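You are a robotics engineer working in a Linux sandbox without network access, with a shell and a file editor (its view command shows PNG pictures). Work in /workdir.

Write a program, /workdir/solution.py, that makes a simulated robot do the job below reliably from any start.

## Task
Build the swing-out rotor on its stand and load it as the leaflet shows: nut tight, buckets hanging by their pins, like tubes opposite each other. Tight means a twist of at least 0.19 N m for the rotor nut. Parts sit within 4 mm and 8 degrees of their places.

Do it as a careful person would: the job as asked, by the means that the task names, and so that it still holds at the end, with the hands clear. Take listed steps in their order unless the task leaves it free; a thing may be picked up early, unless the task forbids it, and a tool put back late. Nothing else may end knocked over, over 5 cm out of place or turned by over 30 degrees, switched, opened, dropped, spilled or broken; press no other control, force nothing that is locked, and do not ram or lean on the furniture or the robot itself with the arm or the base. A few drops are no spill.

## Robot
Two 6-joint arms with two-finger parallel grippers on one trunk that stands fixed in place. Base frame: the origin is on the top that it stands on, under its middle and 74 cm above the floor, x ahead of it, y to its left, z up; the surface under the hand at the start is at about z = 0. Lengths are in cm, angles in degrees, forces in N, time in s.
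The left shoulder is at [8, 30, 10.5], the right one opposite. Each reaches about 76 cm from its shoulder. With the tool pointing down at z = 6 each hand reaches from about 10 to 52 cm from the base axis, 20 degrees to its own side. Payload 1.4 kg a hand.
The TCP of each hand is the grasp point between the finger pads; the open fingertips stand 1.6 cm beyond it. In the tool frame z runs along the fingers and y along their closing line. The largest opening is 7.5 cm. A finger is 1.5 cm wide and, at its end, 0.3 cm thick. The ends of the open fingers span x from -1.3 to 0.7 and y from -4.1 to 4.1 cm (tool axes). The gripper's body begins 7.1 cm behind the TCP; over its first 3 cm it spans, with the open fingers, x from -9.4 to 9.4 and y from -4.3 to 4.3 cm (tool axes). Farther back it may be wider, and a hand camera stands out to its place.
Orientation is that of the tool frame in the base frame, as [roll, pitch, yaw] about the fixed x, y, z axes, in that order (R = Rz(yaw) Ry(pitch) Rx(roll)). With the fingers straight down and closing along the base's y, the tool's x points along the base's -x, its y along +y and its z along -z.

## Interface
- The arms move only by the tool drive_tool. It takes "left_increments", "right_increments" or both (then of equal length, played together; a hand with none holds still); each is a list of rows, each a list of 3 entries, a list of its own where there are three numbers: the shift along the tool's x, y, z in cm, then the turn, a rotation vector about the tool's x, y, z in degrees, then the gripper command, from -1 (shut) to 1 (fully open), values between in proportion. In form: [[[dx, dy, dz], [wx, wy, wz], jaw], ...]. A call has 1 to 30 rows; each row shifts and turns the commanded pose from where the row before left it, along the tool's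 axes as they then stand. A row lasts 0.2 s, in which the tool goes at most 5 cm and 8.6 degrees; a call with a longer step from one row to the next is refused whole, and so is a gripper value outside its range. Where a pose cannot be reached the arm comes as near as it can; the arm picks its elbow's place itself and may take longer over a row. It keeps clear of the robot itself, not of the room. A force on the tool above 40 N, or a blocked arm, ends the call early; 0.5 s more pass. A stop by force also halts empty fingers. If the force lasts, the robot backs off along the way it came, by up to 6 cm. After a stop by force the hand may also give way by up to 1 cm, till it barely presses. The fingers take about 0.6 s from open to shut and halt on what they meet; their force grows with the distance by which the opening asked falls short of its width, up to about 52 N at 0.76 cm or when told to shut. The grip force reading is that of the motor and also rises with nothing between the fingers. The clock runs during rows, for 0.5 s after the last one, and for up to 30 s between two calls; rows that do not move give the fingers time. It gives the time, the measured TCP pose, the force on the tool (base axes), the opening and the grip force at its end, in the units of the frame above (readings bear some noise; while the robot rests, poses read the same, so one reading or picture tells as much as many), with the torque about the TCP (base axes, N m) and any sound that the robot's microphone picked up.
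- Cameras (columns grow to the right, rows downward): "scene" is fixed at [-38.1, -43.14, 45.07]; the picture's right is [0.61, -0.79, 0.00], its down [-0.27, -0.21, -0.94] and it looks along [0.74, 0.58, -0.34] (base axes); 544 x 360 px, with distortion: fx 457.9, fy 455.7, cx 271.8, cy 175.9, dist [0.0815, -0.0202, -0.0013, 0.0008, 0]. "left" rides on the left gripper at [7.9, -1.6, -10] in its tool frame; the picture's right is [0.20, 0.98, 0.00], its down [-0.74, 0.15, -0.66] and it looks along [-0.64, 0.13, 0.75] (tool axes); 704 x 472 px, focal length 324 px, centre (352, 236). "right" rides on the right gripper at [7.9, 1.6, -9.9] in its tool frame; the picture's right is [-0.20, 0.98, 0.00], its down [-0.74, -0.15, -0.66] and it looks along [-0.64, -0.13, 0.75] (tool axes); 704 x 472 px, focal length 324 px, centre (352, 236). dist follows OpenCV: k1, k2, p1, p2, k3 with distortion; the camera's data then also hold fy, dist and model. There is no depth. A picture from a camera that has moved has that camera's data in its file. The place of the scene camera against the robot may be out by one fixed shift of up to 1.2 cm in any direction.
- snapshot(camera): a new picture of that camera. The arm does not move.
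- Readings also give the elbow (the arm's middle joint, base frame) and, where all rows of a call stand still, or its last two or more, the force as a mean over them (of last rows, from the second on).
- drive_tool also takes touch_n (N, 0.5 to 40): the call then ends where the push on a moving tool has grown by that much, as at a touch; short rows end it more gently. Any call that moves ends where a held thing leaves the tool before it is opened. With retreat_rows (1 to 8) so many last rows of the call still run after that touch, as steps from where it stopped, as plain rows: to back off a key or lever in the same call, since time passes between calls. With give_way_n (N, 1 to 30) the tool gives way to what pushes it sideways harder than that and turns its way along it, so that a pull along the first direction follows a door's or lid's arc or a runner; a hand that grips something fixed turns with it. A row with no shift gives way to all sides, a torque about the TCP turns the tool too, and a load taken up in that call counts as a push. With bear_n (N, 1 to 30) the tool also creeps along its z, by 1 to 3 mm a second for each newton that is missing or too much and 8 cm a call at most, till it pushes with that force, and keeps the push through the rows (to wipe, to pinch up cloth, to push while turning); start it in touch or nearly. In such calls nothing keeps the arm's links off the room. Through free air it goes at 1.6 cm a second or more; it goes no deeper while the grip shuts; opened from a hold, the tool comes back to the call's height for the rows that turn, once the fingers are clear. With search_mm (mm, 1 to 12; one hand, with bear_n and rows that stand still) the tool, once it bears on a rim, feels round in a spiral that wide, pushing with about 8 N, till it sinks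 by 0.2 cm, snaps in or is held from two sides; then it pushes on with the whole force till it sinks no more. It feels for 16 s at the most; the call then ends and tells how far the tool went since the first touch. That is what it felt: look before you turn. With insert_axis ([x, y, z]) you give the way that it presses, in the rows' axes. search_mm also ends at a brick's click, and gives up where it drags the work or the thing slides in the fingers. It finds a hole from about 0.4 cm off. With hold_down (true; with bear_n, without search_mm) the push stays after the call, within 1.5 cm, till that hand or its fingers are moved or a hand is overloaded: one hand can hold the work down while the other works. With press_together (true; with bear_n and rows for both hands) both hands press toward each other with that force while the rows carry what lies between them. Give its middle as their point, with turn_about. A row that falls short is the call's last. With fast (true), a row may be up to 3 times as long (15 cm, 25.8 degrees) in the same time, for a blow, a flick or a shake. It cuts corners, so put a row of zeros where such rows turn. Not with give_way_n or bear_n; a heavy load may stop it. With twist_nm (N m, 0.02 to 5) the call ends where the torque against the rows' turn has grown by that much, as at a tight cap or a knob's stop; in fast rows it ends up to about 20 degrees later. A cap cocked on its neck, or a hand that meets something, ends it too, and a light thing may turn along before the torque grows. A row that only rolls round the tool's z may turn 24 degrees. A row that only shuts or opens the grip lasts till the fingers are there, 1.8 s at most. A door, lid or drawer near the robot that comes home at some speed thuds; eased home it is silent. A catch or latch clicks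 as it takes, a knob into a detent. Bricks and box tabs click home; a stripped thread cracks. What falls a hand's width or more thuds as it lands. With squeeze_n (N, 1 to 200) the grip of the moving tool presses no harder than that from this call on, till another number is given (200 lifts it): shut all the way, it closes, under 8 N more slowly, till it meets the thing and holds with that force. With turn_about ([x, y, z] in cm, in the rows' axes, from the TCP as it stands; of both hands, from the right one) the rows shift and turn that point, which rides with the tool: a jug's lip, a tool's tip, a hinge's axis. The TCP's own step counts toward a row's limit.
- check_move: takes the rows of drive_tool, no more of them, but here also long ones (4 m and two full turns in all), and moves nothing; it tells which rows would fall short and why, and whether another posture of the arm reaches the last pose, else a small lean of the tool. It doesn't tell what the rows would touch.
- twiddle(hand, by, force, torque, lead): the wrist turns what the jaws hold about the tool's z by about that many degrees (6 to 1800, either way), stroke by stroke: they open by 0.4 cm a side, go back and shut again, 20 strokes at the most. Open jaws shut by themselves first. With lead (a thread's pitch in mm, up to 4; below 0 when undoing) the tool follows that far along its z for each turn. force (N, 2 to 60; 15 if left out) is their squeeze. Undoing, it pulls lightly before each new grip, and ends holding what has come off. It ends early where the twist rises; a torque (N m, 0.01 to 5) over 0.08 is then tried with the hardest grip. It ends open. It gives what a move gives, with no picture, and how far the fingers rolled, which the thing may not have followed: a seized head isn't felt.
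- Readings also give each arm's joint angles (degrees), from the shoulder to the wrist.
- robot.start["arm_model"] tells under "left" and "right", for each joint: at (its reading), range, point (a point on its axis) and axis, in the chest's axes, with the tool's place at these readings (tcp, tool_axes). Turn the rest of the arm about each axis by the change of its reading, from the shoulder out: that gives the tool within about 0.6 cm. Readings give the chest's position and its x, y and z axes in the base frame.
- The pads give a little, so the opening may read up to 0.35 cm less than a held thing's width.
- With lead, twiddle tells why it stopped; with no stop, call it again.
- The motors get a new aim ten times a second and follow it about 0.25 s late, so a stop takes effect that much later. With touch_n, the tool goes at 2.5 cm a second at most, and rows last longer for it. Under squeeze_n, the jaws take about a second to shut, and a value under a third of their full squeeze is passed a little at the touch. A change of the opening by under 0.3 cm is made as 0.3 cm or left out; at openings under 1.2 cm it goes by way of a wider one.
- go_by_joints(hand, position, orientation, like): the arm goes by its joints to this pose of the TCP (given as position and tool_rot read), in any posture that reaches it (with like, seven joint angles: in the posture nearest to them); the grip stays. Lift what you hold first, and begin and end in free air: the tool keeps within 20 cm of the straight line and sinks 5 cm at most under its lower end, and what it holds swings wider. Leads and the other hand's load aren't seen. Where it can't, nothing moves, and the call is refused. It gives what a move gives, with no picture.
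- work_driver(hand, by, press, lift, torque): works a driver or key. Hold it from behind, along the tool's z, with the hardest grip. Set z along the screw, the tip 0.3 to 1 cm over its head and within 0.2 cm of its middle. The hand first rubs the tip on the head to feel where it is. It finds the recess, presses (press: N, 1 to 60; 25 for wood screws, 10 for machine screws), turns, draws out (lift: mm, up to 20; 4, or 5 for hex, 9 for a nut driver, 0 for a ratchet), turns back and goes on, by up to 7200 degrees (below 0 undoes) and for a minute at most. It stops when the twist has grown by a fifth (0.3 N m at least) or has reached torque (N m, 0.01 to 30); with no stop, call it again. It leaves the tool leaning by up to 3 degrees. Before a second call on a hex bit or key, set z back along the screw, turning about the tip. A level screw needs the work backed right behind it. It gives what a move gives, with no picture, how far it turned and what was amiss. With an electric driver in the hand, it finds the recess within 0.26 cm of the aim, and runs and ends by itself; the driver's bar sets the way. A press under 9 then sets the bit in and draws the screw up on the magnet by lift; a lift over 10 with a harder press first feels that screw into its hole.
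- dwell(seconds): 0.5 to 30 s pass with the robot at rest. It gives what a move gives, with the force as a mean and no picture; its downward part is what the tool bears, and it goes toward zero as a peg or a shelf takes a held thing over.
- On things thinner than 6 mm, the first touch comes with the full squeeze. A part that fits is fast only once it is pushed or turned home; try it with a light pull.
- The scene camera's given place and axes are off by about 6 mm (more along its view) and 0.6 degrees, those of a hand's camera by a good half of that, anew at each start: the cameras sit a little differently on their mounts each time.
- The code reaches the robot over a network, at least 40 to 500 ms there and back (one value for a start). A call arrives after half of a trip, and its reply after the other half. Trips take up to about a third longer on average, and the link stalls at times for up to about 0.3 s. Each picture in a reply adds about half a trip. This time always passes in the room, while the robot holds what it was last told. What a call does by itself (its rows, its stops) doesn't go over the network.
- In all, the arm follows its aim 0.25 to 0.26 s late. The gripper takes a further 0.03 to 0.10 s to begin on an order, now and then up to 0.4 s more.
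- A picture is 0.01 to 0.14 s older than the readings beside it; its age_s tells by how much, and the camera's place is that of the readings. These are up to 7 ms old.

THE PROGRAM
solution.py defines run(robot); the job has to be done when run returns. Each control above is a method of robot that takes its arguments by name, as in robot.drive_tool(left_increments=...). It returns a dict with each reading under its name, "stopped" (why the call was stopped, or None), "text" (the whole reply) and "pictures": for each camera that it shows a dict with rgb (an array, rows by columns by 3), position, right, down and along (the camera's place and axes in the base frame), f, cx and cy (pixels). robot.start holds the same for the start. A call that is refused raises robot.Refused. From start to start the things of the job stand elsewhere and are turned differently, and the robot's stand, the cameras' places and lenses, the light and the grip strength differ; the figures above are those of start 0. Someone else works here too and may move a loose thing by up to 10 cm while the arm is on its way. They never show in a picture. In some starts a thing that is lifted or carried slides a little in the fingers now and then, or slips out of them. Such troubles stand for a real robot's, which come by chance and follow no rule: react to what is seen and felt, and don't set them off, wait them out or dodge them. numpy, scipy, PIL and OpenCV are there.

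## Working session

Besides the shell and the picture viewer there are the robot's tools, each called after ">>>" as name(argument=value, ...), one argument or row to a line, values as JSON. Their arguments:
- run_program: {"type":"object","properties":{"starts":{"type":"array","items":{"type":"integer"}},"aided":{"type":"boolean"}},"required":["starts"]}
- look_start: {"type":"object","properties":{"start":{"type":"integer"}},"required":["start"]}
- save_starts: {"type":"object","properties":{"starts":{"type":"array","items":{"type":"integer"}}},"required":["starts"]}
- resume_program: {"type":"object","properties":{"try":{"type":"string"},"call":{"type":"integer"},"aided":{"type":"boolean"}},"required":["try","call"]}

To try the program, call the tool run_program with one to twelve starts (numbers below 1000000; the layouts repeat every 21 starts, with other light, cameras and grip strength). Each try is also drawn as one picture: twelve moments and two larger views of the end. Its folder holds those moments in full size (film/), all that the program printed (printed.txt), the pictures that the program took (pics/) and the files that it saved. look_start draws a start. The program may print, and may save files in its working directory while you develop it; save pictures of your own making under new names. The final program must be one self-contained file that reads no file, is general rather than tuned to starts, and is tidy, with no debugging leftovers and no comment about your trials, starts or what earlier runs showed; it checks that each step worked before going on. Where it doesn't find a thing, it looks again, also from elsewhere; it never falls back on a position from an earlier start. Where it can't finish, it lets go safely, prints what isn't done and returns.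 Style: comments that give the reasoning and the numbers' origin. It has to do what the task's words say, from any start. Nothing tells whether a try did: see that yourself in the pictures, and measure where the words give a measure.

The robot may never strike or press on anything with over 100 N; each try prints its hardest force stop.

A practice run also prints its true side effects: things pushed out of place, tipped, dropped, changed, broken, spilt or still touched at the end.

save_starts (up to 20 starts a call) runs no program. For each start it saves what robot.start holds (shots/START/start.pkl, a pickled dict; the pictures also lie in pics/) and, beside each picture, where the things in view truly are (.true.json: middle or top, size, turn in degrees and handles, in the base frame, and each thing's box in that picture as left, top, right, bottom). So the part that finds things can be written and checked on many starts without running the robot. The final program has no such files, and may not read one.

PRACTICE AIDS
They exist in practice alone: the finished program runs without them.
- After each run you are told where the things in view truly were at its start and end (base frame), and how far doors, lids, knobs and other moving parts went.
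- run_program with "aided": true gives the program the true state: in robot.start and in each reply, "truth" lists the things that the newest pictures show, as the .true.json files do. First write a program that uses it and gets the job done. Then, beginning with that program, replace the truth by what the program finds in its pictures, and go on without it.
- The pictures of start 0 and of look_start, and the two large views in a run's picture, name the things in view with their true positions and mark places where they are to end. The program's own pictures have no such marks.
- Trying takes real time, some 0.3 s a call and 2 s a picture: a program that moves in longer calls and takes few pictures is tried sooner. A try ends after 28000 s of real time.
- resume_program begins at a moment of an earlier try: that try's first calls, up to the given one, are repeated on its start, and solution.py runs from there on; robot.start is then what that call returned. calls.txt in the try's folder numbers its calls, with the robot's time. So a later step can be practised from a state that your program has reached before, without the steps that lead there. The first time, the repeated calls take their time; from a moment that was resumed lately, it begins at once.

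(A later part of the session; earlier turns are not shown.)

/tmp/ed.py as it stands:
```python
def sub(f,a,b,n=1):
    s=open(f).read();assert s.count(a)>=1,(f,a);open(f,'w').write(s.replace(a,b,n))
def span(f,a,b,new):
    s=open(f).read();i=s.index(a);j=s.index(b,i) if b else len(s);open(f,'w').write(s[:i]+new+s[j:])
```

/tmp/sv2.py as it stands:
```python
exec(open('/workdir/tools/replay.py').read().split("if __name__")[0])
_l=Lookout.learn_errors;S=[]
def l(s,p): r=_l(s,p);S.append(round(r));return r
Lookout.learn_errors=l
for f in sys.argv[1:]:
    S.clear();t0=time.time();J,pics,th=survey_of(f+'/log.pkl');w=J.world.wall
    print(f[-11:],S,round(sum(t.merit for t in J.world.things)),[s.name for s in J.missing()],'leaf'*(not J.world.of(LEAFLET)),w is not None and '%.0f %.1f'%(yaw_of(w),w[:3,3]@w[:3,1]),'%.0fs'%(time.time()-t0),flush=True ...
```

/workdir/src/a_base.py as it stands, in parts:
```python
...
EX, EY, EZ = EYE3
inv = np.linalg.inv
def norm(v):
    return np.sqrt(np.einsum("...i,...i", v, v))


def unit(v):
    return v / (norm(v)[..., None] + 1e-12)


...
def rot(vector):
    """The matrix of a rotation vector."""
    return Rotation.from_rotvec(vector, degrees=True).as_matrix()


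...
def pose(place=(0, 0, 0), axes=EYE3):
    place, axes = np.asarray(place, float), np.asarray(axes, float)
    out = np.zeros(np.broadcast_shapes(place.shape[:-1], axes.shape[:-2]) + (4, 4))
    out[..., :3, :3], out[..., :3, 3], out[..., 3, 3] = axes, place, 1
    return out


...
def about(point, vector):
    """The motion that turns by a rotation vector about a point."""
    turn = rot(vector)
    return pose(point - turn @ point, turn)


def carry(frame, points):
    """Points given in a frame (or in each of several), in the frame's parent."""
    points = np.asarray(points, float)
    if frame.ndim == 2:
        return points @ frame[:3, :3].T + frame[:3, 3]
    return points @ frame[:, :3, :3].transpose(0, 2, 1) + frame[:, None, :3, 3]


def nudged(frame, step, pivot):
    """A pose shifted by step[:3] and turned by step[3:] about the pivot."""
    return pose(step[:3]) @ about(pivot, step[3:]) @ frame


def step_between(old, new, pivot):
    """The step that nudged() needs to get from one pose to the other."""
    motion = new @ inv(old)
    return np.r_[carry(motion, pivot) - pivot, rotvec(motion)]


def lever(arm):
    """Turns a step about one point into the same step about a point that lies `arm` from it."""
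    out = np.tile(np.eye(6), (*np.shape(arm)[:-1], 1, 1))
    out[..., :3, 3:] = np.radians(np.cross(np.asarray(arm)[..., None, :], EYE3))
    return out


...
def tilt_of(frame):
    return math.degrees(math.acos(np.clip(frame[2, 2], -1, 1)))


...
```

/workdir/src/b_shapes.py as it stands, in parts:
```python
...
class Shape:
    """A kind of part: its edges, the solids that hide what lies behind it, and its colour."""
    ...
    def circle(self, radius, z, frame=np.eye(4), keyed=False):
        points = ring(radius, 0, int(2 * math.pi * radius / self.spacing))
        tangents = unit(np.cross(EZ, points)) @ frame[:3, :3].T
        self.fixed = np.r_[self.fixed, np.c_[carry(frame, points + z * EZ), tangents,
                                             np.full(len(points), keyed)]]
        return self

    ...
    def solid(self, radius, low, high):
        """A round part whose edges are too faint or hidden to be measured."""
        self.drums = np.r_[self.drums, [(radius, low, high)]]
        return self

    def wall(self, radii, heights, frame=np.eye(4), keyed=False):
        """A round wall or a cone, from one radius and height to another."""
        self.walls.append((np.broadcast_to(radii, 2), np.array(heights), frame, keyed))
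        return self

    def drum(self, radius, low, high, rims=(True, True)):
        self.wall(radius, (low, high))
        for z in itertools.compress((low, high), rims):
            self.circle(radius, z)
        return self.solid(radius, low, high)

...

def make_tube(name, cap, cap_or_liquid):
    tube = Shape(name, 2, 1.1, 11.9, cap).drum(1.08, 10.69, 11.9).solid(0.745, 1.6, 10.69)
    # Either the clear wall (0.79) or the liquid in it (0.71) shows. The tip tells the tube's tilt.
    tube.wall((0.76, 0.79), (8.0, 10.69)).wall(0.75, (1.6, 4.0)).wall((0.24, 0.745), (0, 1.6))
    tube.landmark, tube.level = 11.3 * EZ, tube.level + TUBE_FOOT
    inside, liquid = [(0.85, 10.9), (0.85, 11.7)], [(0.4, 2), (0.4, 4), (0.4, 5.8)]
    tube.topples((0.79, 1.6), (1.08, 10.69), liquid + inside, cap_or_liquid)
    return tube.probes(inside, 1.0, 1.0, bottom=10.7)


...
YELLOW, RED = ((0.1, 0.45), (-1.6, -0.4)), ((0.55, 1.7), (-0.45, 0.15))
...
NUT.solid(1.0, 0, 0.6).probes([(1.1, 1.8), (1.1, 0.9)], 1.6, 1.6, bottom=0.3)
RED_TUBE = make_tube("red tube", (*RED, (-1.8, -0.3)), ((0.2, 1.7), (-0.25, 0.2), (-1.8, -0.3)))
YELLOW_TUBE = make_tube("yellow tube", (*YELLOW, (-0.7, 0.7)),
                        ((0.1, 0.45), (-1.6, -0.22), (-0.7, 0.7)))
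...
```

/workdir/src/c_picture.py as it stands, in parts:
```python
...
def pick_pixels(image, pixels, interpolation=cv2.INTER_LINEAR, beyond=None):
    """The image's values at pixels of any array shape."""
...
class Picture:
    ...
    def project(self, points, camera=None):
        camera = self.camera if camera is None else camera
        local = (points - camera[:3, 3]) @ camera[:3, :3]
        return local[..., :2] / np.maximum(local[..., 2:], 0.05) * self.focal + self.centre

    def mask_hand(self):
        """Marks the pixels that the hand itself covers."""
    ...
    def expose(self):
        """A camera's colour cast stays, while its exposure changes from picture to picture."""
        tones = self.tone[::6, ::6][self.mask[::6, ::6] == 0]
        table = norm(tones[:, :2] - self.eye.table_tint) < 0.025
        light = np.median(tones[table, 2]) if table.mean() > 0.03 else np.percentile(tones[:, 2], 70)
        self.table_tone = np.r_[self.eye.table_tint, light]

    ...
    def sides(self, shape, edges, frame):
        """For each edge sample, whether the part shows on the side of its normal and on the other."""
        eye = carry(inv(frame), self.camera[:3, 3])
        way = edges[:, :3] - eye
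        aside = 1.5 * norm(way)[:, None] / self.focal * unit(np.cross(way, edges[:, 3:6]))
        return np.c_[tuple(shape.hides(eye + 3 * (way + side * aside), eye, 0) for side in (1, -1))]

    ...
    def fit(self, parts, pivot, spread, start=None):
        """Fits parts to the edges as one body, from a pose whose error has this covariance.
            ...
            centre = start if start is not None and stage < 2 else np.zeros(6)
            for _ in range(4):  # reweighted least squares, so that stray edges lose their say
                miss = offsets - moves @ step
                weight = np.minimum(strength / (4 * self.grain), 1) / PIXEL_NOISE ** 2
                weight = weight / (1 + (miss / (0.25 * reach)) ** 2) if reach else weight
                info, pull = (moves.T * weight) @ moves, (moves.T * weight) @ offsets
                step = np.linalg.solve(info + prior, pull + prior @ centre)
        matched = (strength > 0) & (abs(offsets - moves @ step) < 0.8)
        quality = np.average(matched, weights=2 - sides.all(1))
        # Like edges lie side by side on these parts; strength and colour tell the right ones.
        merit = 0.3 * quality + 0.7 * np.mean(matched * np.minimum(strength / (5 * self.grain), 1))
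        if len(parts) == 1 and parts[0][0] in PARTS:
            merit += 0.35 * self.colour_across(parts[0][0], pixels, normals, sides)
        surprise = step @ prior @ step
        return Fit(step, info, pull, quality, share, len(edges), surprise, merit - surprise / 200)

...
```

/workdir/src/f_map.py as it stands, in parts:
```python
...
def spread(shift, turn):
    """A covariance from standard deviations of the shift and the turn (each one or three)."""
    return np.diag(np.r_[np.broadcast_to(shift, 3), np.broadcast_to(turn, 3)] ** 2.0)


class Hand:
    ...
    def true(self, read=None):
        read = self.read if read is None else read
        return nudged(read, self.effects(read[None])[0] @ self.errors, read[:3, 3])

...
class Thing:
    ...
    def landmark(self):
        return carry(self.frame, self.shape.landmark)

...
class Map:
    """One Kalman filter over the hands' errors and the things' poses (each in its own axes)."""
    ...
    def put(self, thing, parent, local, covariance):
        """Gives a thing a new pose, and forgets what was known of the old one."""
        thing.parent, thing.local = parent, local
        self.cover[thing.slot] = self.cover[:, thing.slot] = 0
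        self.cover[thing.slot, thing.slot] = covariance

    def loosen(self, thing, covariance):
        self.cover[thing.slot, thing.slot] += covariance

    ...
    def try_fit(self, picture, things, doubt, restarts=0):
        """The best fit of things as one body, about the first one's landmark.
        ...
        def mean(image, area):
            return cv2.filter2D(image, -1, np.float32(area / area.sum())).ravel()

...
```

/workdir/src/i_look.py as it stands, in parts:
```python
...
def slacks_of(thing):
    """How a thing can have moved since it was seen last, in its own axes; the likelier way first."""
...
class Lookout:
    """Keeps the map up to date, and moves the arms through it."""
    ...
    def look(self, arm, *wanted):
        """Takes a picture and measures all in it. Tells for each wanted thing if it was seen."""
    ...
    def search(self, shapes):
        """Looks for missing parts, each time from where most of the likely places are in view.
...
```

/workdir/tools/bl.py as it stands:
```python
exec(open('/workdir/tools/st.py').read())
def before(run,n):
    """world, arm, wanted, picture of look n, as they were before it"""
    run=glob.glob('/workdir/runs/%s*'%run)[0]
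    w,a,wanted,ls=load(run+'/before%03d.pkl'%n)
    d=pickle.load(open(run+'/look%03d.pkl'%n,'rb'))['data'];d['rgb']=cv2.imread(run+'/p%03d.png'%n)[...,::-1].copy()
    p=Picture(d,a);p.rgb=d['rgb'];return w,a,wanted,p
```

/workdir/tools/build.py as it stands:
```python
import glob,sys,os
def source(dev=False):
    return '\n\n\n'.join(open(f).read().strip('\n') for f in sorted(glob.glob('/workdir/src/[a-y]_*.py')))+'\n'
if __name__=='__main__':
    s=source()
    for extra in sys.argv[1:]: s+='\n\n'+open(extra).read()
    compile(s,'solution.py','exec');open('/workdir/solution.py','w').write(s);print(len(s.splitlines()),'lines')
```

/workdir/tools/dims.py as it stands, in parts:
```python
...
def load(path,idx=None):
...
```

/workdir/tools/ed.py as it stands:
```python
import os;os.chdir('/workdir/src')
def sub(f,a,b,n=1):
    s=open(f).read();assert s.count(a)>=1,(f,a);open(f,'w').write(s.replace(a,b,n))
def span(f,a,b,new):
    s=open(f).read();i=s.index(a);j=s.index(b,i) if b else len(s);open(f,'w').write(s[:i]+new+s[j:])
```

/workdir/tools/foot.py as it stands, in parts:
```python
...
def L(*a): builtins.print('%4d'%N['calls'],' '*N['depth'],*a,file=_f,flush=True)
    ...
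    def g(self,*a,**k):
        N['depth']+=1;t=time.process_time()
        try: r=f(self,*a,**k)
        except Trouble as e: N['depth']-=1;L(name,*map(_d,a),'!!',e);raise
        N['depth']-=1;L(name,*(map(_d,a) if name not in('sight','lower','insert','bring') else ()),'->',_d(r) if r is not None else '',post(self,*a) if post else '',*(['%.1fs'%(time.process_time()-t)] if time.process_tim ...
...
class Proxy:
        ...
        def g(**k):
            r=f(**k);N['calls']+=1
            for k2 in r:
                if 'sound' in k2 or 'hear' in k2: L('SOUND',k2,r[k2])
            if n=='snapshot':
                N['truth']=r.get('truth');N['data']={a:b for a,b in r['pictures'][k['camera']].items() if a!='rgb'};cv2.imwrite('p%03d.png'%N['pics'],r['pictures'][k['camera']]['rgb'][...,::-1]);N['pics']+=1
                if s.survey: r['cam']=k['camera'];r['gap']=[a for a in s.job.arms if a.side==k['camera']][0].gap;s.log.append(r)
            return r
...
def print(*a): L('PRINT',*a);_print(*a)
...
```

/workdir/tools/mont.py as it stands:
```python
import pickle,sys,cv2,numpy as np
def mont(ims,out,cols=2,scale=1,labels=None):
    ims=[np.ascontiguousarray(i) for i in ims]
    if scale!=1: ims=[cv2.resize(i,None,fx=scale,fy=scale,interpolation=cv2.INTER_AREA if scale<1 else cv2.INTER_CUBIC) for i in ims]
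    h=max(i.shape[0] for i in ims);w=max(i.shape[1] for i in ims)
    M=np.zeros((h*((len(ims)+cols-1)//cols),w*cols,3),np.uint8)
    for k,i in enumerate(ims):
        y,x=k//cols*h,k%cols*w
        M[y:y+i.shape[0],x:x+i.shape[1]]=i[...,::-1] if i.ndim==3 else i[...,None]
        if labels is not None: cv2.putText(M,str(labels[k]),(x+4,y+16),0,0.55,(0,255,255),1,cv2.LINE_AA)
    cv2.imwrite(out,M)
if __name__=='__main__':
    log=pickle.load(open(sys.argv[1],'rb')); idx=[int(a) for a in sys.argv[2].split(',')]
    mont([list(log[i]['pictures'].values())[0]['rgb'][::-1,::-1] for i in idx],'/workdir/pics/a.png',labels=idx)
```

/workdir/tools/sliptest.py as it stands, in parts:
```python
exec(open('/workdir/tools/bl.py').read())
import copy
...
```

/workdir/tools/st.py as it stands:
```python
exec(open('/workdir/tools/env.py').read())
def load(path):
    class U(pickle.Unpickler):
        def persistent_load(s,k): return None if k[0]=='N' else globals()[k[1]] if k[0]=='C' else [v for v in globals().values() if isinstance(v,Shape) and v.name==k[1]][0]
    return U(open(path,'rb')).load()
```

View /workdir/pics/show.png

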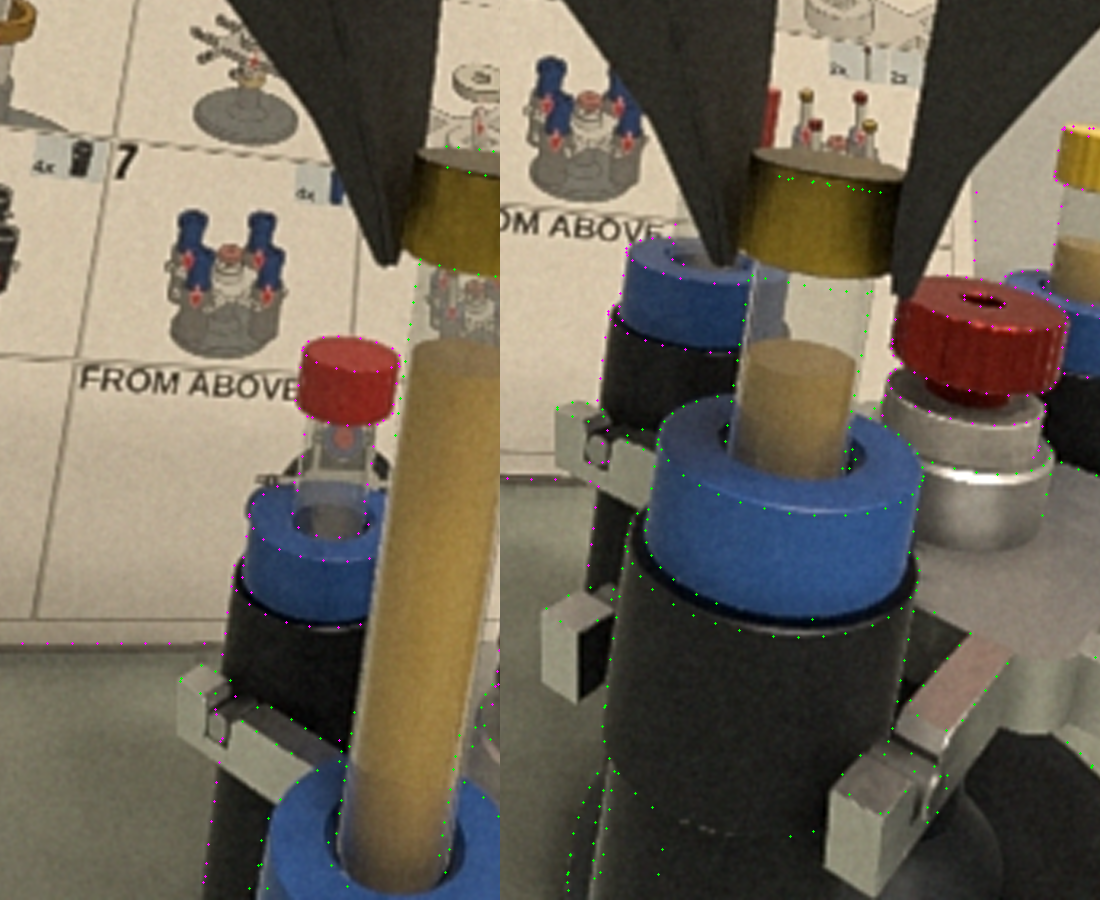

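```bash
cd /workdir && cat > /tmp/tw.py <<'E'
exec(open('/workdir/tools/bl.py').read())
from scipy.signal import find_peaks
R=collections.defaultdict(list)
for run in sorted(glob.glob('runs/03[01]_*')):
    for f in sorted(glob.glob(run+'/look*.pkl'))[120:]:
        d=pickle.load(open(f,'rb'));cam=d['camera'];im=None
        for name,T,_,w in d['things']:
            if 'tube' not in name: continue
            sl=[t[1] for t in d['things'] if t[0]=='sleeve' and norm(carry(t[1],11.9*EZ)-carry(T,11.3*EZ))<0.8]
            if not sl: continue
            S=sl[0];dist=norm(carry(S,10*EZ)-cam[:3,3])
            if dist>17: continue
            if im is None: im=cv2.GaussianBlur(np.sqrt(cv2.imread(f.replace('look','p').replace('pkl','png'))[...,::-1].astype(np.float32)*255),(0,0),0.5)
            for key,zs in (('8.5',(8.4,8.8)),('9.8',(9.5,10.0)),('cap',(11.0,11.6))):
                c=carry(S,np.outer(np.linspace(*zs,9)+0.6,EZ));view=unit((c[0]-cam[:3,3])*(1,1,0));side=np.cross(EZ,view);hd=norm((c[0]-cam[:3,3])[:2])
                u=np.arange(-1.5,1.5,0.005);P=c[:,None]+u[:,None]*side;L=(P-cam[:3,3])@cam[:3,:3];px=L[...,:2]/L[...,2:]*d['f']+(351.5,235.5)
                if (px<5).any() or (px>(699,467)).any(): continue
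                pr=pick_pixels(im,px,cv2.INTER_CUBIC).mean(0);g=norm(pr[6:]-pr[:-6]);uu=u[3:-3]
                lo,hi=(0.9,1.35) if key=='cap' else (0.55,1.0)
                def pk(s):
                    i,_=find_peaks(g*((s*uu>lo)&(s*uu<hi)),height=3,distance=10);i=i[np.argsort(-g[i])][:2 if key=='8.5' and name[0]=='y' else 1];return np.sort(s*uu[i])
                a,b=pk(1),pk(-1)
                if len(a)==len(b)>0:
                    h=(a+b)/2;R[name,key,len(a)].append(h*hd/np.hypot(hd,h))
for k in sorted(R): print(k,len(R[k]),np.percentile(R[k],[15,30,50,70,85],axis=0).T.round(3).tolist())
E
python3 /tmp/tw.py; cat tools/dims.json | head -c 600; grep -h -A6 '"red tube' shots/0/pics/*scene*.true.json | head -c 500
```

```text
('red tube', '8.5', 1) 43 [[0.804, 0.821, 0.828, 0.832, 0.838]]
('red tube', '9.8', 1) 45 [[0.779, 0.796, 0.813, 0.824, 0.843]]
('red tube', 'cap', 1) 51 [[1.046, 1.066, 1.079, 1.091, 1.118]]
('yellow tube', '8.5', 2) 54 [[0.701, 0.711, 0.733, 0.749, 0.771], [0.813, 0.821, 0.832, 0.851, 0.884]]
('yellow tube', '9.8', 1) 58 [[0.781, 0.801, 0.826, 0.858, 0.875]]
('yellow tube', 'cap', 1) 61 [[1.027, 1.056, 1.079, 1.092, 1.121]]
{"sb": 1.4634295829035433, "sf": 1.3485436557411827, "so": 0.8635597046717184, "bb": 1.753861465273524, "bh": 2.686957850886461, "bi": 1.6279723610017633, "pz": 5.803781836781647, "pr": 0.290416079800101, "ci": 1.1165457426560543, "wi": 0.41892117141330204, "ni": 0.3912493376029395, "st1": 1.2093554462561058, "sr2": 5.79553995530773, "st2": 1.625360215078995, "cr": 2.40517016703311, "cz0": 1.6412055480461656, "cz1": 2.8865905294135024, "pr_": 1.2799700703409649, "pz1": 6.649489541160127, "sq": 0.6701949862261702, "sz": 10.251489702946891, "sr": 0.3732464258493437, "pl": 3.6074769403614697, "pt{"time_s": 0.0, "things":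 [{"name": "rotor stand", "centre": [35.1, 18.9, 6.3], "size": [12.4, 12.4, 12.5], "yaw": -13.0, "tilt": 0, "foot_top_z": [0.0, 12.5], "box": [228, 161, 283, 224]}, {"name": "collar", "centre": [33.8, 2.3, 0.6], "size": [3.4, 3.4, 1.2], "yaw": -135.0, "tilt": 0, "foot_top_z": [0.0, 1.2], "box": [305, 227, 322, 240]}, {"name": "rotor", "centre": [20.4, 39.6, 1.3], "size": [15.4, 15.4, 2.6], "yaw": 86.0, "tilt": 0, "foot_top_z": [0.0, 2.6], "box": [129, 199, 158, 226]}, {"
```

```bash
cd /workdir && python3 - <<'E'
import cv2,numpy as np
ims=[]
for r,n in (('031_start56',192),('031_start56',206),('031_start60',179),('031_start55',164),('031_start58',181),('031_start55',174)):
    a=cv2.imread('runs/%s/p%03d.png'%(r,n))[::-1,::-1][215:472,290:385];ims.append(cv2.resize(a,None,fx=2.8,fy=2.8,interpolation=cv2.INTER_CUBIC))
cv2.imwrite('pics/show.png',np.hstack(ims))
E
cat tools/st.py tools/env.py
```

```text
exec(open('/workdir/tools/env.py').read())
def load(path):
    class U(pickle.Unpickler):
        def persistent_load(s,k): return None if k[0]=='N' else globals()[k[1]] if k[0]=='C' else [v for v in globals().values() if isinstance(v,Shape) and v.name==k[1]][0]
    return U(open(path,'rb')).load()
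import sys,glob,pickle,json,time;sys.path.append('/workdir/tools')
from mont import mont
for _f in sorted(glob.glob('/workdir/src/[a-y]_*.py')): exec(compile(open(_f).read(),_f,'exec'))
np.set_printoptions(suppress=True,linewidth=200,precision=2)
def read_pose(d,s): return pose(d[s+'_position'],Rotation.from_euler('xyz',d[s+'_tool_rot'],degrees=True).as_matrix())
def overlay(p,rgb,items,sc=2,crop=None):
    im=cv2.resize(rgb,None,fx=sc,fy=sc,interpolation=cv2.INTER_CUBIC);allu=[]
    for shape,fr,keyed,col in items:
        e,_=p.outline(shape,fr,(),keyed);uv=(p.project(carry(fr,e[:,:3]))+0.5)*sc;allu.append(uv)
        for u in uv: cv2.circle(im,(int(u[0]),int(u[1])),1 if sc>1.9 else 0,col,-1)
    if crop:
        c=np.vstack(allu);c=(c.min(0)+c.max(0))/2;x,y=np.clip(c-crop/2,0,np.array(im.shape[1::-1])-crop).astype(int);im=im[y:y+crop,x:x+crop]
    return im[::-1,::-1]
```

View /workdir/pics/show.png

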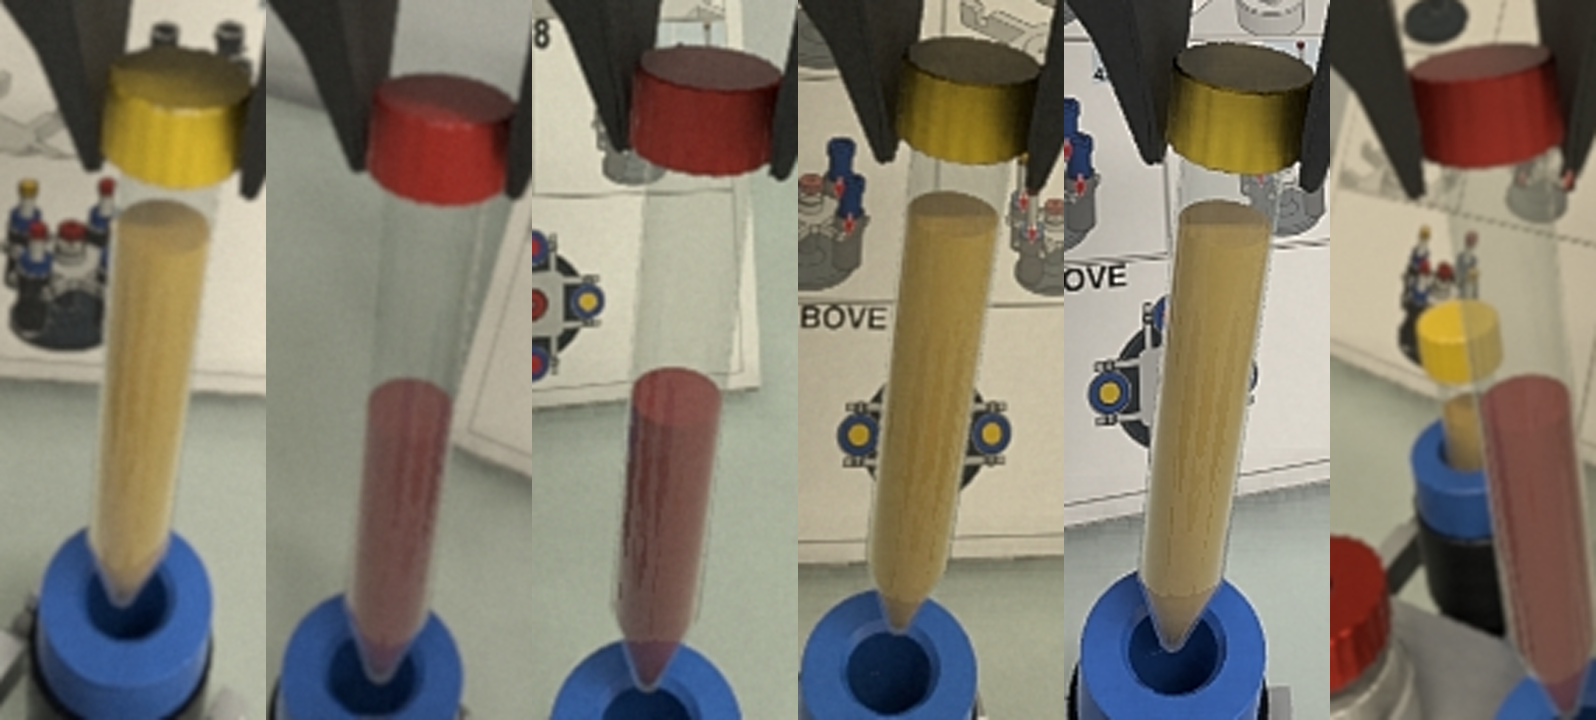

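```bash
cd /workdir && cat > /tmp/tp.py <<'E'
exec(open('/workdir/tools/bl.py').read())
import re
from scipy.signal import find_peaks
CAP=Shape("cap",2,1.1,11.9).drum(1.08,10.69,11.9).solid(0.8,1.6,10.69);CAP.landmark=11.3*EZ
ims=[];R=collections.defaultdict(list)
for run in sorted(glob.glob('runs/03[01]_*')):
    lines=open(run+'/dev.txt').read().split('\n')
    for i,l in enumerate(lines):
        m=re.search(r'look#(\d+)',l)
        if m and ' lower ' in lines[i-1] and 'wiggle' not in ''.join(lines[i-4:i]):
            n=int(m[1]);d=pickle.load(open(run+'/look%03d.pkl'%n,'rb'))
            w=[t for t in d['things'] if t[3]]
            tube=[t for t in w if 'tube' in t[0]];sl=[t for t in w if t[0]=='sleeve']
            if not tube or not sl: continue
            T,S=tube[0][1],sl[0][1];mouth=carry(S,8.6*EZ);cap=carry(T,11.3*EZ)
            if cap[2]-mouth[2]<8 or tilt_of(T)>3: continue
            w0,a,wanted,p=before(run[5:],n);p.camera=d['camera'];p.mask_hand();p.expose()
            ax=unit(cap-mouth);T=pose(cap-11.3*ax,rot(np.degrees(np.cross(EZ,ax))))
            f=p.fit([(CAP,T,(),True)],mouth,spread((0.01,0.01,0.3),(2,2,0)))
            if not f or f.quality<0.6: continue
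            T=nudged(T,f.step,mouth);cam=p.camera[:3,3]
            view=unit((mouth-cam)*(1,1,0));side=np.cross(EZ,view)
            # liquid level: the far rim
            zs=np.arange(5,10,0.02);sc=[]
            for z in zs:
                c=carry(T,z*EZ);pts=c+0.72*(np.outer(np.cos(np.linspace(-1,1,15)),view)+np.outer(np.sin(np.linspace(-1,1,15)),side))
                sc.append(pick_pixels(p.tone[...,:2],p.project(pts)).mean(0))
            sc=np.array(sc);g=(sc[:-6]-sc[6:])@((1,0) if tube[0][0][0]=='r' else (0.5,-1));lev=zs[3:-3][g.argmax()]
            out=[]
            for z in (3.5,5.0,8.0):
                c=carry(T,np.outer(np.linspace(z-0.5,z+0.5,15),EZ));hd=norm((c[7]-cam)[:2]);u=np.arange(-1.1,1.1,0.005)
                pr=pick_pixels(p.image,p.project(c[:,None]+u[:,None]*side),cv2.INTER_CUBIC).mean(0);g=norm(pr[6:]-pr[:-6]);uu=u[3:-3]
                h=np.mean([s*uu[(g*(s*uu>0.55)*(s*uu<0.98)).argmax()] for s in (1,-1)]);out.append(h*hd/np.hypot(hd,h))
            R[run[-2:],tube[0][0]].append([lev,*out,(carry(T,11.3*EZ)-cap)@view,f.quality])
for k in sorted(R,key=lambda k:k[::-1]): print(k,len(R[k]),np.median(R[k],0).round(2),np.std(R[k],0).round(2))
E
python3 /tmp/tp.py
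```

```text
('55', 'red tube') 1 [6.2  0.74 0.9  0.55 0.2  0.88] [0. 0. 0. 0. 0. 0.]
('56', 'red tube') 1 [6.2  0.75 0.7  0.78 0.13 0.88] [0. 0. 0. 0. 0. 0.]
('58', 'red tube') 1 [6.16 0.75 0.77 0.71 0.09 0.8 ] [0. 0. 0. 0. 0. 0.]
('60', 'red tube') 2 [6.26 0.73 0.73 0.76 0.17 0.99] [0.04 0.01 0.   0.06 0.03 0.01]
('56', 'yellow tube') 1 [ 9.2   0.82  0.85  0.88 -0.11  0.91] [0. 0. 0. 0. 0. 0.]
('58', 'yellow tube') 1 [9.2  0.73 0.79 0.85 0.   0.93] [0. 0. 0. 0. 0. 0.]
```

```bash
cd /workdir && sed -i "s/^ims=\[\];/TUBES=(*TUBES,CAP);ims=[];/; s/spread((0.01,0.01,0.3),(2,2,0))/spread((0.01,0.01,0.2),(1.5,1.5,0))/; s/if not f or f.quality<0.6: continue/if not f or f.quality<0.5: print('x',end='');continue/" /tmp/tp.py && python3 /tmp/tp.py; ls runs | tr '\n' ' '
```

```text
('55', 'red tube') 2 [6.23 0.75 0.84 0.82 0.23 0.94] [0.03 0.01 0.06 0.   0.06 0.06]
('56', 'red tube') 2 [6.24 0.75 0.7  0.79 0.15 0.9 ] [0.04 0.   0.   0.01 0.01 0.02]
('57', 'red tube') 1 [7.62 0.97 0.91 0.77 0.03 1.  ] [0. 0. 0. 0. 0. 0.]
('58', 'red tube') 2 [ 6.56  0.71  0.72  0.79 -0.08  0.98] [0.4  0.05 0.02 0.02 0.15 0.02]
('60', 'red tube') 4 [6.25 0.71 0.72 0.8  0.19 1.  ] [0.03 0.02 0.01 0.05 0.03 0.05]
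('55', 'yellow tube') 5 [ 9.2   0.74  0.77  0.77 -0.02  0.96] [0.22 0.04 0.02 0.03 0.2  0.01]
('56', 'yellow tube') 13 [ 9.22  0.82  0.84  0.83 -0.02  0.94] [0.16 0.01 0.05 0.07 0.15 0.07]
('57', 'yellow tube') 11 [9.22 0.79 0.77 0.74 0.18 0.91] [0.05 0.05 0.04 0.04 0.18 0.08]
('58', 'yellow tube') 5 [9.2  0.73 0.79 0.81 0.37 0.94] [0.01 0.03 0.06 0.03 0.2  0.03]
('60', 'yellow tube') 2 [9.21 0.77 0.75 0.72 0.08 0.91] [0.01 0.03 0.05 0.   0.09 0.01]
002_start1 003_start9 004_start9 005_start9 006_start9 007_start21 007_start22 007_start23 007_start24 007_start25 007_start26 007_start27 007_start28 007_start29 007_start30 007_start31 008_start11 009_start0 010_start0 011_start0 012_start0 013_start0 014_start0 015_start33 015_start34 015_start35 015_start36 015_start37 015_start38 015_start39 015_start40 016_start0 017_start0 018_start0 019_start0 020_start0 021_start0 022_start0 023_start0 024_start0 025_start0 026_start1 026_start2 026_start3 026_start4 026_start5 026_start6 027_start5 028_start5 029_start49 029_start50 029_start51 029_start52 029_start53 029_start54 030_start49 030_start50 030_start51 030_start52 030_start53 030_start54 031_start55 031_start56 031_start57 031_start58 031_start59 031_start60 
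```

```bash
cd /workdir && cat > tools/tubeseq.py <<'E'
# replays every tube's looks from pick to release with a given tube model
exec(open('/workdir/tools/bl.py').read())
import re
def remodel(kind):
    for t,lev in ((RED_TUBE,6.2),(YELLOW_TUBE,9.2)):
        if kind=='O': continue
        t.fixed=np.zeros((0,7));t.walls=[];t.drums=np.zeros((0,3))
        t.drum(1.08,10.69,11.9).solid(0.725,1.6,lev).wall((0.24,0.745),(0,1.6))
        t.wall(0.725,(2,lev)).circle(0.725,lev)
        if kind=='A': t.wall(0.825,(9.2,10.69))
        if kind=='B': t.wall(0.825,(2,10.69))
        if kind=='D': t.wall(0.825,(2,lev))
remodel(sys.argv[1]);V=len(sys.argv)>2
RES=[];Q=[]
_try=Map.try_fit
for run in sorted(glob.glob('runs/031_*')):
    lines=open(run+'/dev.txt').read().split('\n');J=None
    for i,l in enumerate(lines):
        m=re.search(r'look#(\d+)',l)
        if re.search(r' pick . \w+ tube.*True',l):
            n=[int(x[1]) for x in (re.search(r'look#(\d+)',y) for y in lines[:i]) if x][-1]
            w,a,wanted,p=before(run[5:],n-1);J=Lookout.__new__(Lookout);J.world=w;J.last_seen={};J.missing=lambda:[];thing=wanted[0];cnt=0
            for k in (n-1,n):
                _,a2,_,p=before(run[5:],k);p.hand=a;p.eye=a.eye;a.gap=a2.gap;J.snapshot=lambda arm:p;J.look(a,thing)
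            local=inv(a.true())@thing.frame;floor=10.3
            held, from_pads = carry(local, (floor + 0.7) * EZ), lever(-(floor + 0.7) * EZ)
            straighten = about(held, np.degrees(np.cross(local[:3, 2], EY) * -local[1, 2]))
            w.put(thing, a, pose(-held[1] * EY) @ straighten @ local, from_pads @ spread(0.08, 2.0) @ from_pads.T);a.load=thing
        elif 'let_go' in l or 'slipped' in l: J=None
        elif m and J and cnt<14:
            _,a2,w2,p=before(run[5:],int(m[1]))
            if not a2.load: continue
            cnt+=1;p.hand=a;p.eye=a.eye;a.gap=a2.gap;J.snapshot=lambda arm:p
            wanted=[[t for t in w.things if t.slot==x.slot][0] for x in w2]
            if 'sight' in lines[i+1]: w.loosen(thing,0.001*slacks_of(thing)[0]+spread(0.01,0.1))
            old=thing.local.copy();seen=J.look(a,*wanted);f=w.try_fit(p,[thing],spread(0.01,0.1));Q.append(f.quality if f else 0)
            jump=step_between(old,thing.local,carry(old,thing.shape.landmark));s=''
            if ' lower -> True' in lines[i-1] and len(wanted)>1:
                T=thing.frame;mouth=carry(wanted[1].frame,8.6*EZ);view=unit((mouth-p.camera[:3,3])*(1,1,0));off=carry(T,(mouth[2]-T[2,3])/T[2,2]*EZ)-mouth;h=thing.landmark[2]-mouth[2]-3.3
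                if h<6.5: RES.append((h,off@view,np.degrees(T[:3,2]@view)));s='h %.2f aside %.2f tilt %.1f'%RES[-1]
            if V: print(run[-2:],m[1],thing.shape.name[:3],seen[0],'q%.2f'%Q[-1],'pitch %.1f'%math.degrees(math.atan2(-thing.local[0,2],-thing.local[2,2])),carry(thing.local,thing.shape.landmark).round(2),s)
R=np.array(RES)
for nm,k in (('high',R[:,0]>3),('low',R[:,0]<=3)): print(sys.argv[1],nm,k.sum(),'aside',np.percentile(R[k,1],[0,10,50,90,100]).round(2),'tilt',np.percentile(R[k,2],[0,10,50,90,100]).round(1))
print('q',np.percentile(Q,[0,5,20,50]).round(2))
E
(for k in O A; do python3 tools/tubeseq.py $k; done > /tmp/o0 2>&1 & for k in B C; do python3 tools/tubeseq.py $k; done > /tmp/o1 2>&1; wait); cat /tmp/o0 /tmp/o1
```

```text
O high 42 aside [-1.92 -1.35 -0.23  0.15  0.95] tilt [-2.5 -0.5  0.5  8.7 11.5]
O low 27 aside [-0.98 -0.85 -0.63 -0.16  0.47] tilt [-2.7 -0.2  3.2  9.2 10.4]
q [0.54 0.66 0.74 0.81]
A high 41 aside [-0.9  -0.46  0.    0.44  2.09] tilt [-10.   -1.6   0.2   1.8   2.8]
A low 27 aside [-0.66 -0.58 -0.07  0.19  0.65] tilt [-7.2 -0.8  0.2  5.3  8.4]
q [0.55 0.63 0.72 0.79]
B high 42 aside [-0.12 -0.02  0.18  0.58  2.13] tilt [-10.   -1.7  -0.1   0.9   3.4]
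B low 27 aside [-0.27 -0.11  0.1   0.25  0.66] tilt [-2.1 -1.  -0.1  2.8  6.9]
q [0.48 0.56 0.62 0.74]
C high 42 aside [-1.26 -0.46 -0.04  0.59  2.09] tilt [-10.1  -1.5   0.3   1.7   5.6]
C low 27 aside [-0.77 -0.63 -0.05  0.23  0.82] tilt [-3.3 -1.5 -0.1  4.5  8. ]
q [0.   0.57 0.71 0.79]
```

```bash
cd /workdir && python3 - <<'E'
exec(open('/workdir/tools/ed.py').read())
span('b_shapes.py','def make_tube(','    tube.landmark,','''def make_tube(name, filled_to, cap, cap_or_liquid):
    tube = Shape(name, 2, 1.1, 11.9, cap).drum(1.08, 10.69, 11.9).wall((0.24, 0.745), (0, 1.6))
    tube.drum(0.725, 1.8, filled_to, (False, True)).wall(0.825, (2.0, 10.69))
''')
sub('b_shapes.py','''RED_TUBE = make_tube("red tube", (*RED, (-1.8, -0.3)), ((0.2, 1.7), (-0.25, 0.2), (-1.8, -0.3)))
YELLOW_TUBE = make_tube("yellow tube", (*YELLOW''','''RED_TUBE = make_tube("red tube", 6.2, (*RED, (-1.8, -0.3)),
                     ((0.2, 1.7), (-0.25, 0.2), (-1.8, -0.3)))
YELLOW_TUBE = make_tube("yellow tube", 9.2, (*YELLOW''')
sub('c_picture.py','''        quality = np.average(matched, weights=2 - sides.all(1))
''','''        # Outlines count most, inner edges less, and those of a clear wall least.
        quality = np.average(matched, weights=np.interp(sides.sum(1), (0, 1, 2), (0.5, 2, 1)))
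''')
E
python3 tools/tubeseq.py O v > /tmp/o0; tail -3 /tmp/o0; awk '{printf "%s %s %s %s %s", $1,$2,substr($4,1,1),$5,$7; if (NF>11) printf " [%s %s %s]", $(NF-4),$(NF-2),$NF; printf "; "}' /tmp/o0 | sed 's/ T / /g; s/; 5[5-8] /; /g; s/; 60 /; /g' | fold -w 220
```

```text
O high 42 aside [-0.13 -0.01  0.2   0.52  2.14] tilt [-10.   -1.7  -0.2   0.8   6.6]
O low 27 aside [-0.33 -0.09  0.09  0.26  0.68] tilt [-2.1 -1.  -0.1  3.   6.8]
q [0.45 0.55 0.68 0.79]
55 163 q0.62 29.8; 164 q0.78 29.5; 165 q0.78 29.7; 166 q0.77 29.5 [6.04 0.07 0.1]; 167 q0.84 29.5 [0.10 -0.01 0.0]; 173 q0.76 36.5; 174 q0.78 35.7; 175 q0.73 36.0; 176 q0.91 36.0 [5.81 0.05 -0.1]; 177 q0.98 36.2 [0.02 0.
09 -0.5]; 184 q0.77 47.5; 185 q0.85 47.3; 186 q0.83 47.2; 187 q0.80 47.7; 188 q0.80 47.9; 189 q0.90 49.7 [6.02 0.17 0.6]; 190 q0.97 49.4 [0.11 -0.10 0.1]; 195 q0.73 36.0; 196 q0.80 35.7; 197 q0.80 35.6; 198 q0.77 35.4 [6
.02 0.11 -0.0]; 199 q0.87 35.4 [0.05 0.10 -0.2]; 200 q0.77 35.2; 201 q0.80 35.2; 202 q0.79 35.1 [5.85 0.29 -1.8]; 203 q0.79 35.2; 204 q0.74 35.0; 205 q0.74 35.0; 206 q0.72 35.0 [5.99 0.23 -0.0]; 207 q0.80 35.1 [0.05 0.15
 -0.1]; 208 q0.74 35.0; 188 q0.52 24.9; 189 q0.63 24.7; 190 q0.59 24.6; 191 q0.74 23.9; 192 q0.62 24.2; 193 q0.59 24.4; 194 q0.59 23.0 [5.47 0.39 0.8]; 195 q0.71 31.8 [-0.30 0.68 6.8]; 202 q0.57 32.4; 203 q0.63 30.7; 204
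 q0.63 31.0; 205 q0.60 31.1; 206 q0.60 31.1; 207 q0.56 31.2; 208 q0.76 31.1 [5.98 0.05 0.5]; 209 q0.88 32.9 [0.09 -0.33 1.7]; 215 q0.54 36.5; 216 q0.69 35.0; 217 q0.66 36.8; 218 q0.72 34.9; 219 q0.79 35.3 [5.78 0.37 -1.2
]; 220 q1.00 38.1 [0.06 -0.18 1.5]; 226 q0.61 29.8; 227 q0.51 30.0; 228 q0.50 29.3 [6.02 -0.13 0.3]; 229 q0.69 28.6 [0.17 0.01 -0.4]; 230 q0.51 29.1; 231 q0.55 29.7; 232 q0.47 29.6 [6.02 0.02 -0.5]; 233 q0.51 29.8 [0.09 
-0.01 -0.3]; 234 q0.54 30.3; 235 q0.56 30.5; 236 q0.51 30.0 [5.94 0.19 -0.7]; 237 q0.67 30.3 [0.05 0.10 -0.2]; 238 q0.56 31.5; 239 q0.64 31.4; 279 q0.65 33.1; 280 q0.57 32.9; 281 q0.61 32.9; 282 q0.56 32.7 [5.95 -0.06 0.
5]; 283 q0.58 32.7 [0.03 0.15 0.6]; 284 q0.57 32.8; 285 q0.59 32.9; 286 q0.64 32.9; 287 q0.62 32.8 [5.96 0.08 0.2]; 288 q0.61 32.9; 289 q0.56 32.9; 290 q0.61 33.0; 291 q0.48 33.1; 292 F q0.45 33.1 [6.02 -0.09 0.3]; 151 q
0.72 34.9; 152 q0.87 35.2; 153 q0.85 35.3; 154 q0.85 35.2 [6.06 -0.01 -0.2]; 155 q0.82 35.1 [0.07 0.00 -0.6]; 162 q0.77 47.5; 163 q0.85 47.7; 164 q0.86 47.7; 165 q0.89 50.8 [5.88 0.61 -1.8]; 166 q0.78 51.0 [0.08 0.15 -2.
1]; 171 q0.91 40.7; 172 q0.84 40.5; 173 q0.80 40.4; 174 q0.78 39.8; 175 q0.79 39.5; 176 q0.88 36.0; 177 q0.87 35.7; 178 q0.78 35.6; 179 q0.81 35.6; 180 q0.84 39.5; 181 q0.84 39.5; 182 q0.92 44.1; 183 q0.88 44.3; 184 q0.8
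7 44.4; 192 q0.85 64.2; 193 q0.80 64.4; 194 q0.71 65.1; 195 q0.71 69.8; 196 q0.78 69.3 [6.13 0.07 6.6]; 197 q0.90 69.3 [0.40 0.49 5.4]; 206 q0.73 41.9; 207 q0.74 42.0; 208 q0.77 41.6; 209 q0.76 41.4 [6.07 0.35 -0.4]; 210
 q0.70 41.5 [0.01 0.18 0.0]; 211 q0.79 41.4; 212 q0.83 41.2; 213 q0.86 41.0; 214 q0.80 41.0 [5.89 0.53 -1.4]; 215 q0.81 41.1 [-0.03 0.23 -0.8]; 216 q0.88 41.2; 217 q0.86 41.3; 218 q0.85 41.3 [5.80 0.50 -1.1]; 219 q0.87 4
1.4; 266 q0.70 41.9; 267 q0.75 41.5; 268 q0.85 41.1; 269 q0.85 40.9; 270 q0.84 41.0 [5.94 0.36 -0.7]; 271 q0.87 40.9; 272 q0.88 40.8; 273 q0.82 41.0; 274 q0.78 41.0 [5.95 0.09 -0.3]; 275 q0.82 41.0 [0.01 0.12 -0.4]; 276 
q0.88 40.9; 277 q0.88 40.8; 278 q0.88 40.9 [5.95 0.58 -1.9]; 279 q0.87 41.1 [-0.04 0.29 -1.6]; 316 q0.61 24.3; 317 q0.69 24.4; 318 q0.68 24.6; 319 q0.65 24.6; 320 q0.69 24.4 [5.92 0.17 0.1]; 321 q0.72 24.3; 322 q0.78 23.
9; 323 q0.70 23.6 [5.98 0.17 -0.4]; 324 q0.71 24.0; 325 q0.77 24.1; 326 q0.71 23.8 [5.36 0.26 1.8]; 327 q0.74 28.6 [-0.08 0.21 4.9]; 179 q0.75 28.5; 180 q0.86 28.9; 181 q0.82 29.2; 182 q0.88 29.2; 183 q0.87 29.0 [5.80 0.
14 -1.3]; 184 q0.81 29.0 [0.05 0.09 -1.0]; 190 q0.81 40.6; 191 q0.79 40.7; 192 q0.76 40.8; 193 q0.80 40.7; 194 q0.82 40.7; 195 q0.74 40.6 [6.16 2.14 -10.0]; 196 q0.83 42.3; 197 q0.81 39.3; 198 q0.86 39.4; 199 q0.83 39.3;
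 200 q0.87 39.3; 201 q0.84 39.4; 202 q0.89 39.4 [6.13 0.33 0.4]; 203 q0.84 39.4; 216 q0.85 52.4; 217 q0.78 52.4; 218 q0.70 52.4; 219 q0.72 52.2; 220 q0.71 52.1 [5.97 -0.12 3.5]; 221 q0.98 48.4 [0.09 -0.09 -1.0]; 228 q0.7
6 35.4; 229 q0.82 36.1; 230 q0.87 36.3; 231 q0.88 36.4; 232 q0.87 36.1; 233 q0.86 35.6; 234 q0.82 35.8; 235 q0.90 35.6 [6.06 0.06 0.2]; 236 q0.82 35.7; 237 q0.87 35.6; 238 q0.88 35.4 [6.02 0.22 -0.4]; 239 q0.87 35.5; 240
 q0.86 35.5; 241 q0.86 35.4 [6.03 0.10 -0.4]; 149 q0.73 29.2; 150 q0.70 29.4; 151 q0.73 29.5; 152 q0.77 29.3 [6.01 0.03 0.0]; 153 q0.82 29.3 [0.04 0.06 -0.7]; 158 q0.83 41.4; 159 q0.82 41.3; 160 q0.82 41.2; 161 q0.79 41.
2; 162 q0.82 41.3 [5.95 0.39 -0.7]; 163 q0.86 42.3 [0.05 -0.01 0.4]; 164 q0.78 42.2; 165 q0.81 42.2; 166 q0.78 42.2; 167 q0.76 42.1 [6.10 1.78 -9.0]; 168 q0.81 41.6; 169 q0.84 41.4; 170 q0.80 41.1; 171 q0.84 41.2 [5.97 0
.24 -1.3]; 187 q0.70 47.7; 188 q0.84 47.8; 189 q0.77 47.9; 190 q0.79 47.7; 191 q0.78 47.8; 192 q0.81 48.1 [6.09 0.46 -0.3]; 193 q0.86 48.1 [0.10 0.07 -0.1]; 194 q0.78 48.5; 195 q0.81 48.7; 196 q0.79 48.8 [5.89 0.29 0.7];
 197 q0.82 48.9; 198 q0.79 48.9; 199 q0.79 48.9 [6.17 0.21 0.8]; 200 q0.92 48.9 [0.08 0.06 0.3]; 207 q0.56 36.7; 208 q0.78 35.9; 209 q0.78 36.2; 210 q0.82 34.6 [6.06 0.28 -0.4]; 211 q0.85 34.8 [-0.04 0.24 -0.1]; O high a
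 [-0.13 0.2 [[-10. -0.2 6.6]]; O low a [-0.33 0.09 [[-2.1 -0.1 6.8]]; q [0.45 0 0.79] ; 
```

```bash
cd /workdir && python3 - <<'E'
exec(open('/workdir/tools/ed.py').read())
sub('b_shapes.py','''    tube.drum(0.725, 1.8, filled_to, (False, True)).wall(0.825, (2.0, 10.69))
''','''    # The outlines of the clear wall and of the liquid may blur into one, so only a core is solid.
    tube.wall(0.825, (2.0, 10.69)).wall(0.725, (1.8, filled_to)).circle(0.725, filled_to)
    tube.solid(0.6, 1.6, filled_to)
''')
E
python3 tools/build.py tools/foot.py
(python3 tools/tubeseq.py O v > /tmp/o0 & python3 /tmp/sv2.py runs/031_start5[5-9] runs/031_start60 runs/030_start5[0-3] > /tmp/o1; wait); tail -3 /tmp/o0; grep -c False /tmp/o0; cat /tmp/o1
```

```text
2501 lines
O high 42 aside [-0.1   0.01  0.2   0.59  2.14] tilt [-10.   -1.7  -0.2   0.8   1.8]
O low 27 aside [-0.25 -0.1   0.06  0.23  0.69] tilt [-2.2 -0.9 -0.2  2.8  6.6]
q [0.56 0.61 0.68 0.78]
0
031_start55 [46, 44, 46, 46] 97 ['red tube', 'washer']  -90 80.2 33s
031_start56 [44, 45, 41, 45] 108 ['red tube']  -90 80.0 34s
031_start57 [42, 45, 42, 45] 100 ['red tube']  -90 79.8 34s
031_start58 [43, 46, 41, 46] 90 ['red tube', 'collar']  -91 79.3 35s
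031_start59 [29, 29, 30, 29] 84 ['red tube']  -90 81.0 30s
031_start60 [48, 49, 47, 49] 103 ['red tube']  -90 80.0 33s
030_start50 [40, 14, 43, 42] 92 ['red tube']  -136 58.7 31s
030_start51 [39, 37, 41, 41] 104 ['red tube']  -90 80.1 34s
030_start52 [34, 48, 45, 48] 99 ['red tube']  -90 80.0 27s
030_start53 [34, 38, 35, 38] 90 ['red tube']  -135 64.7 23s
```

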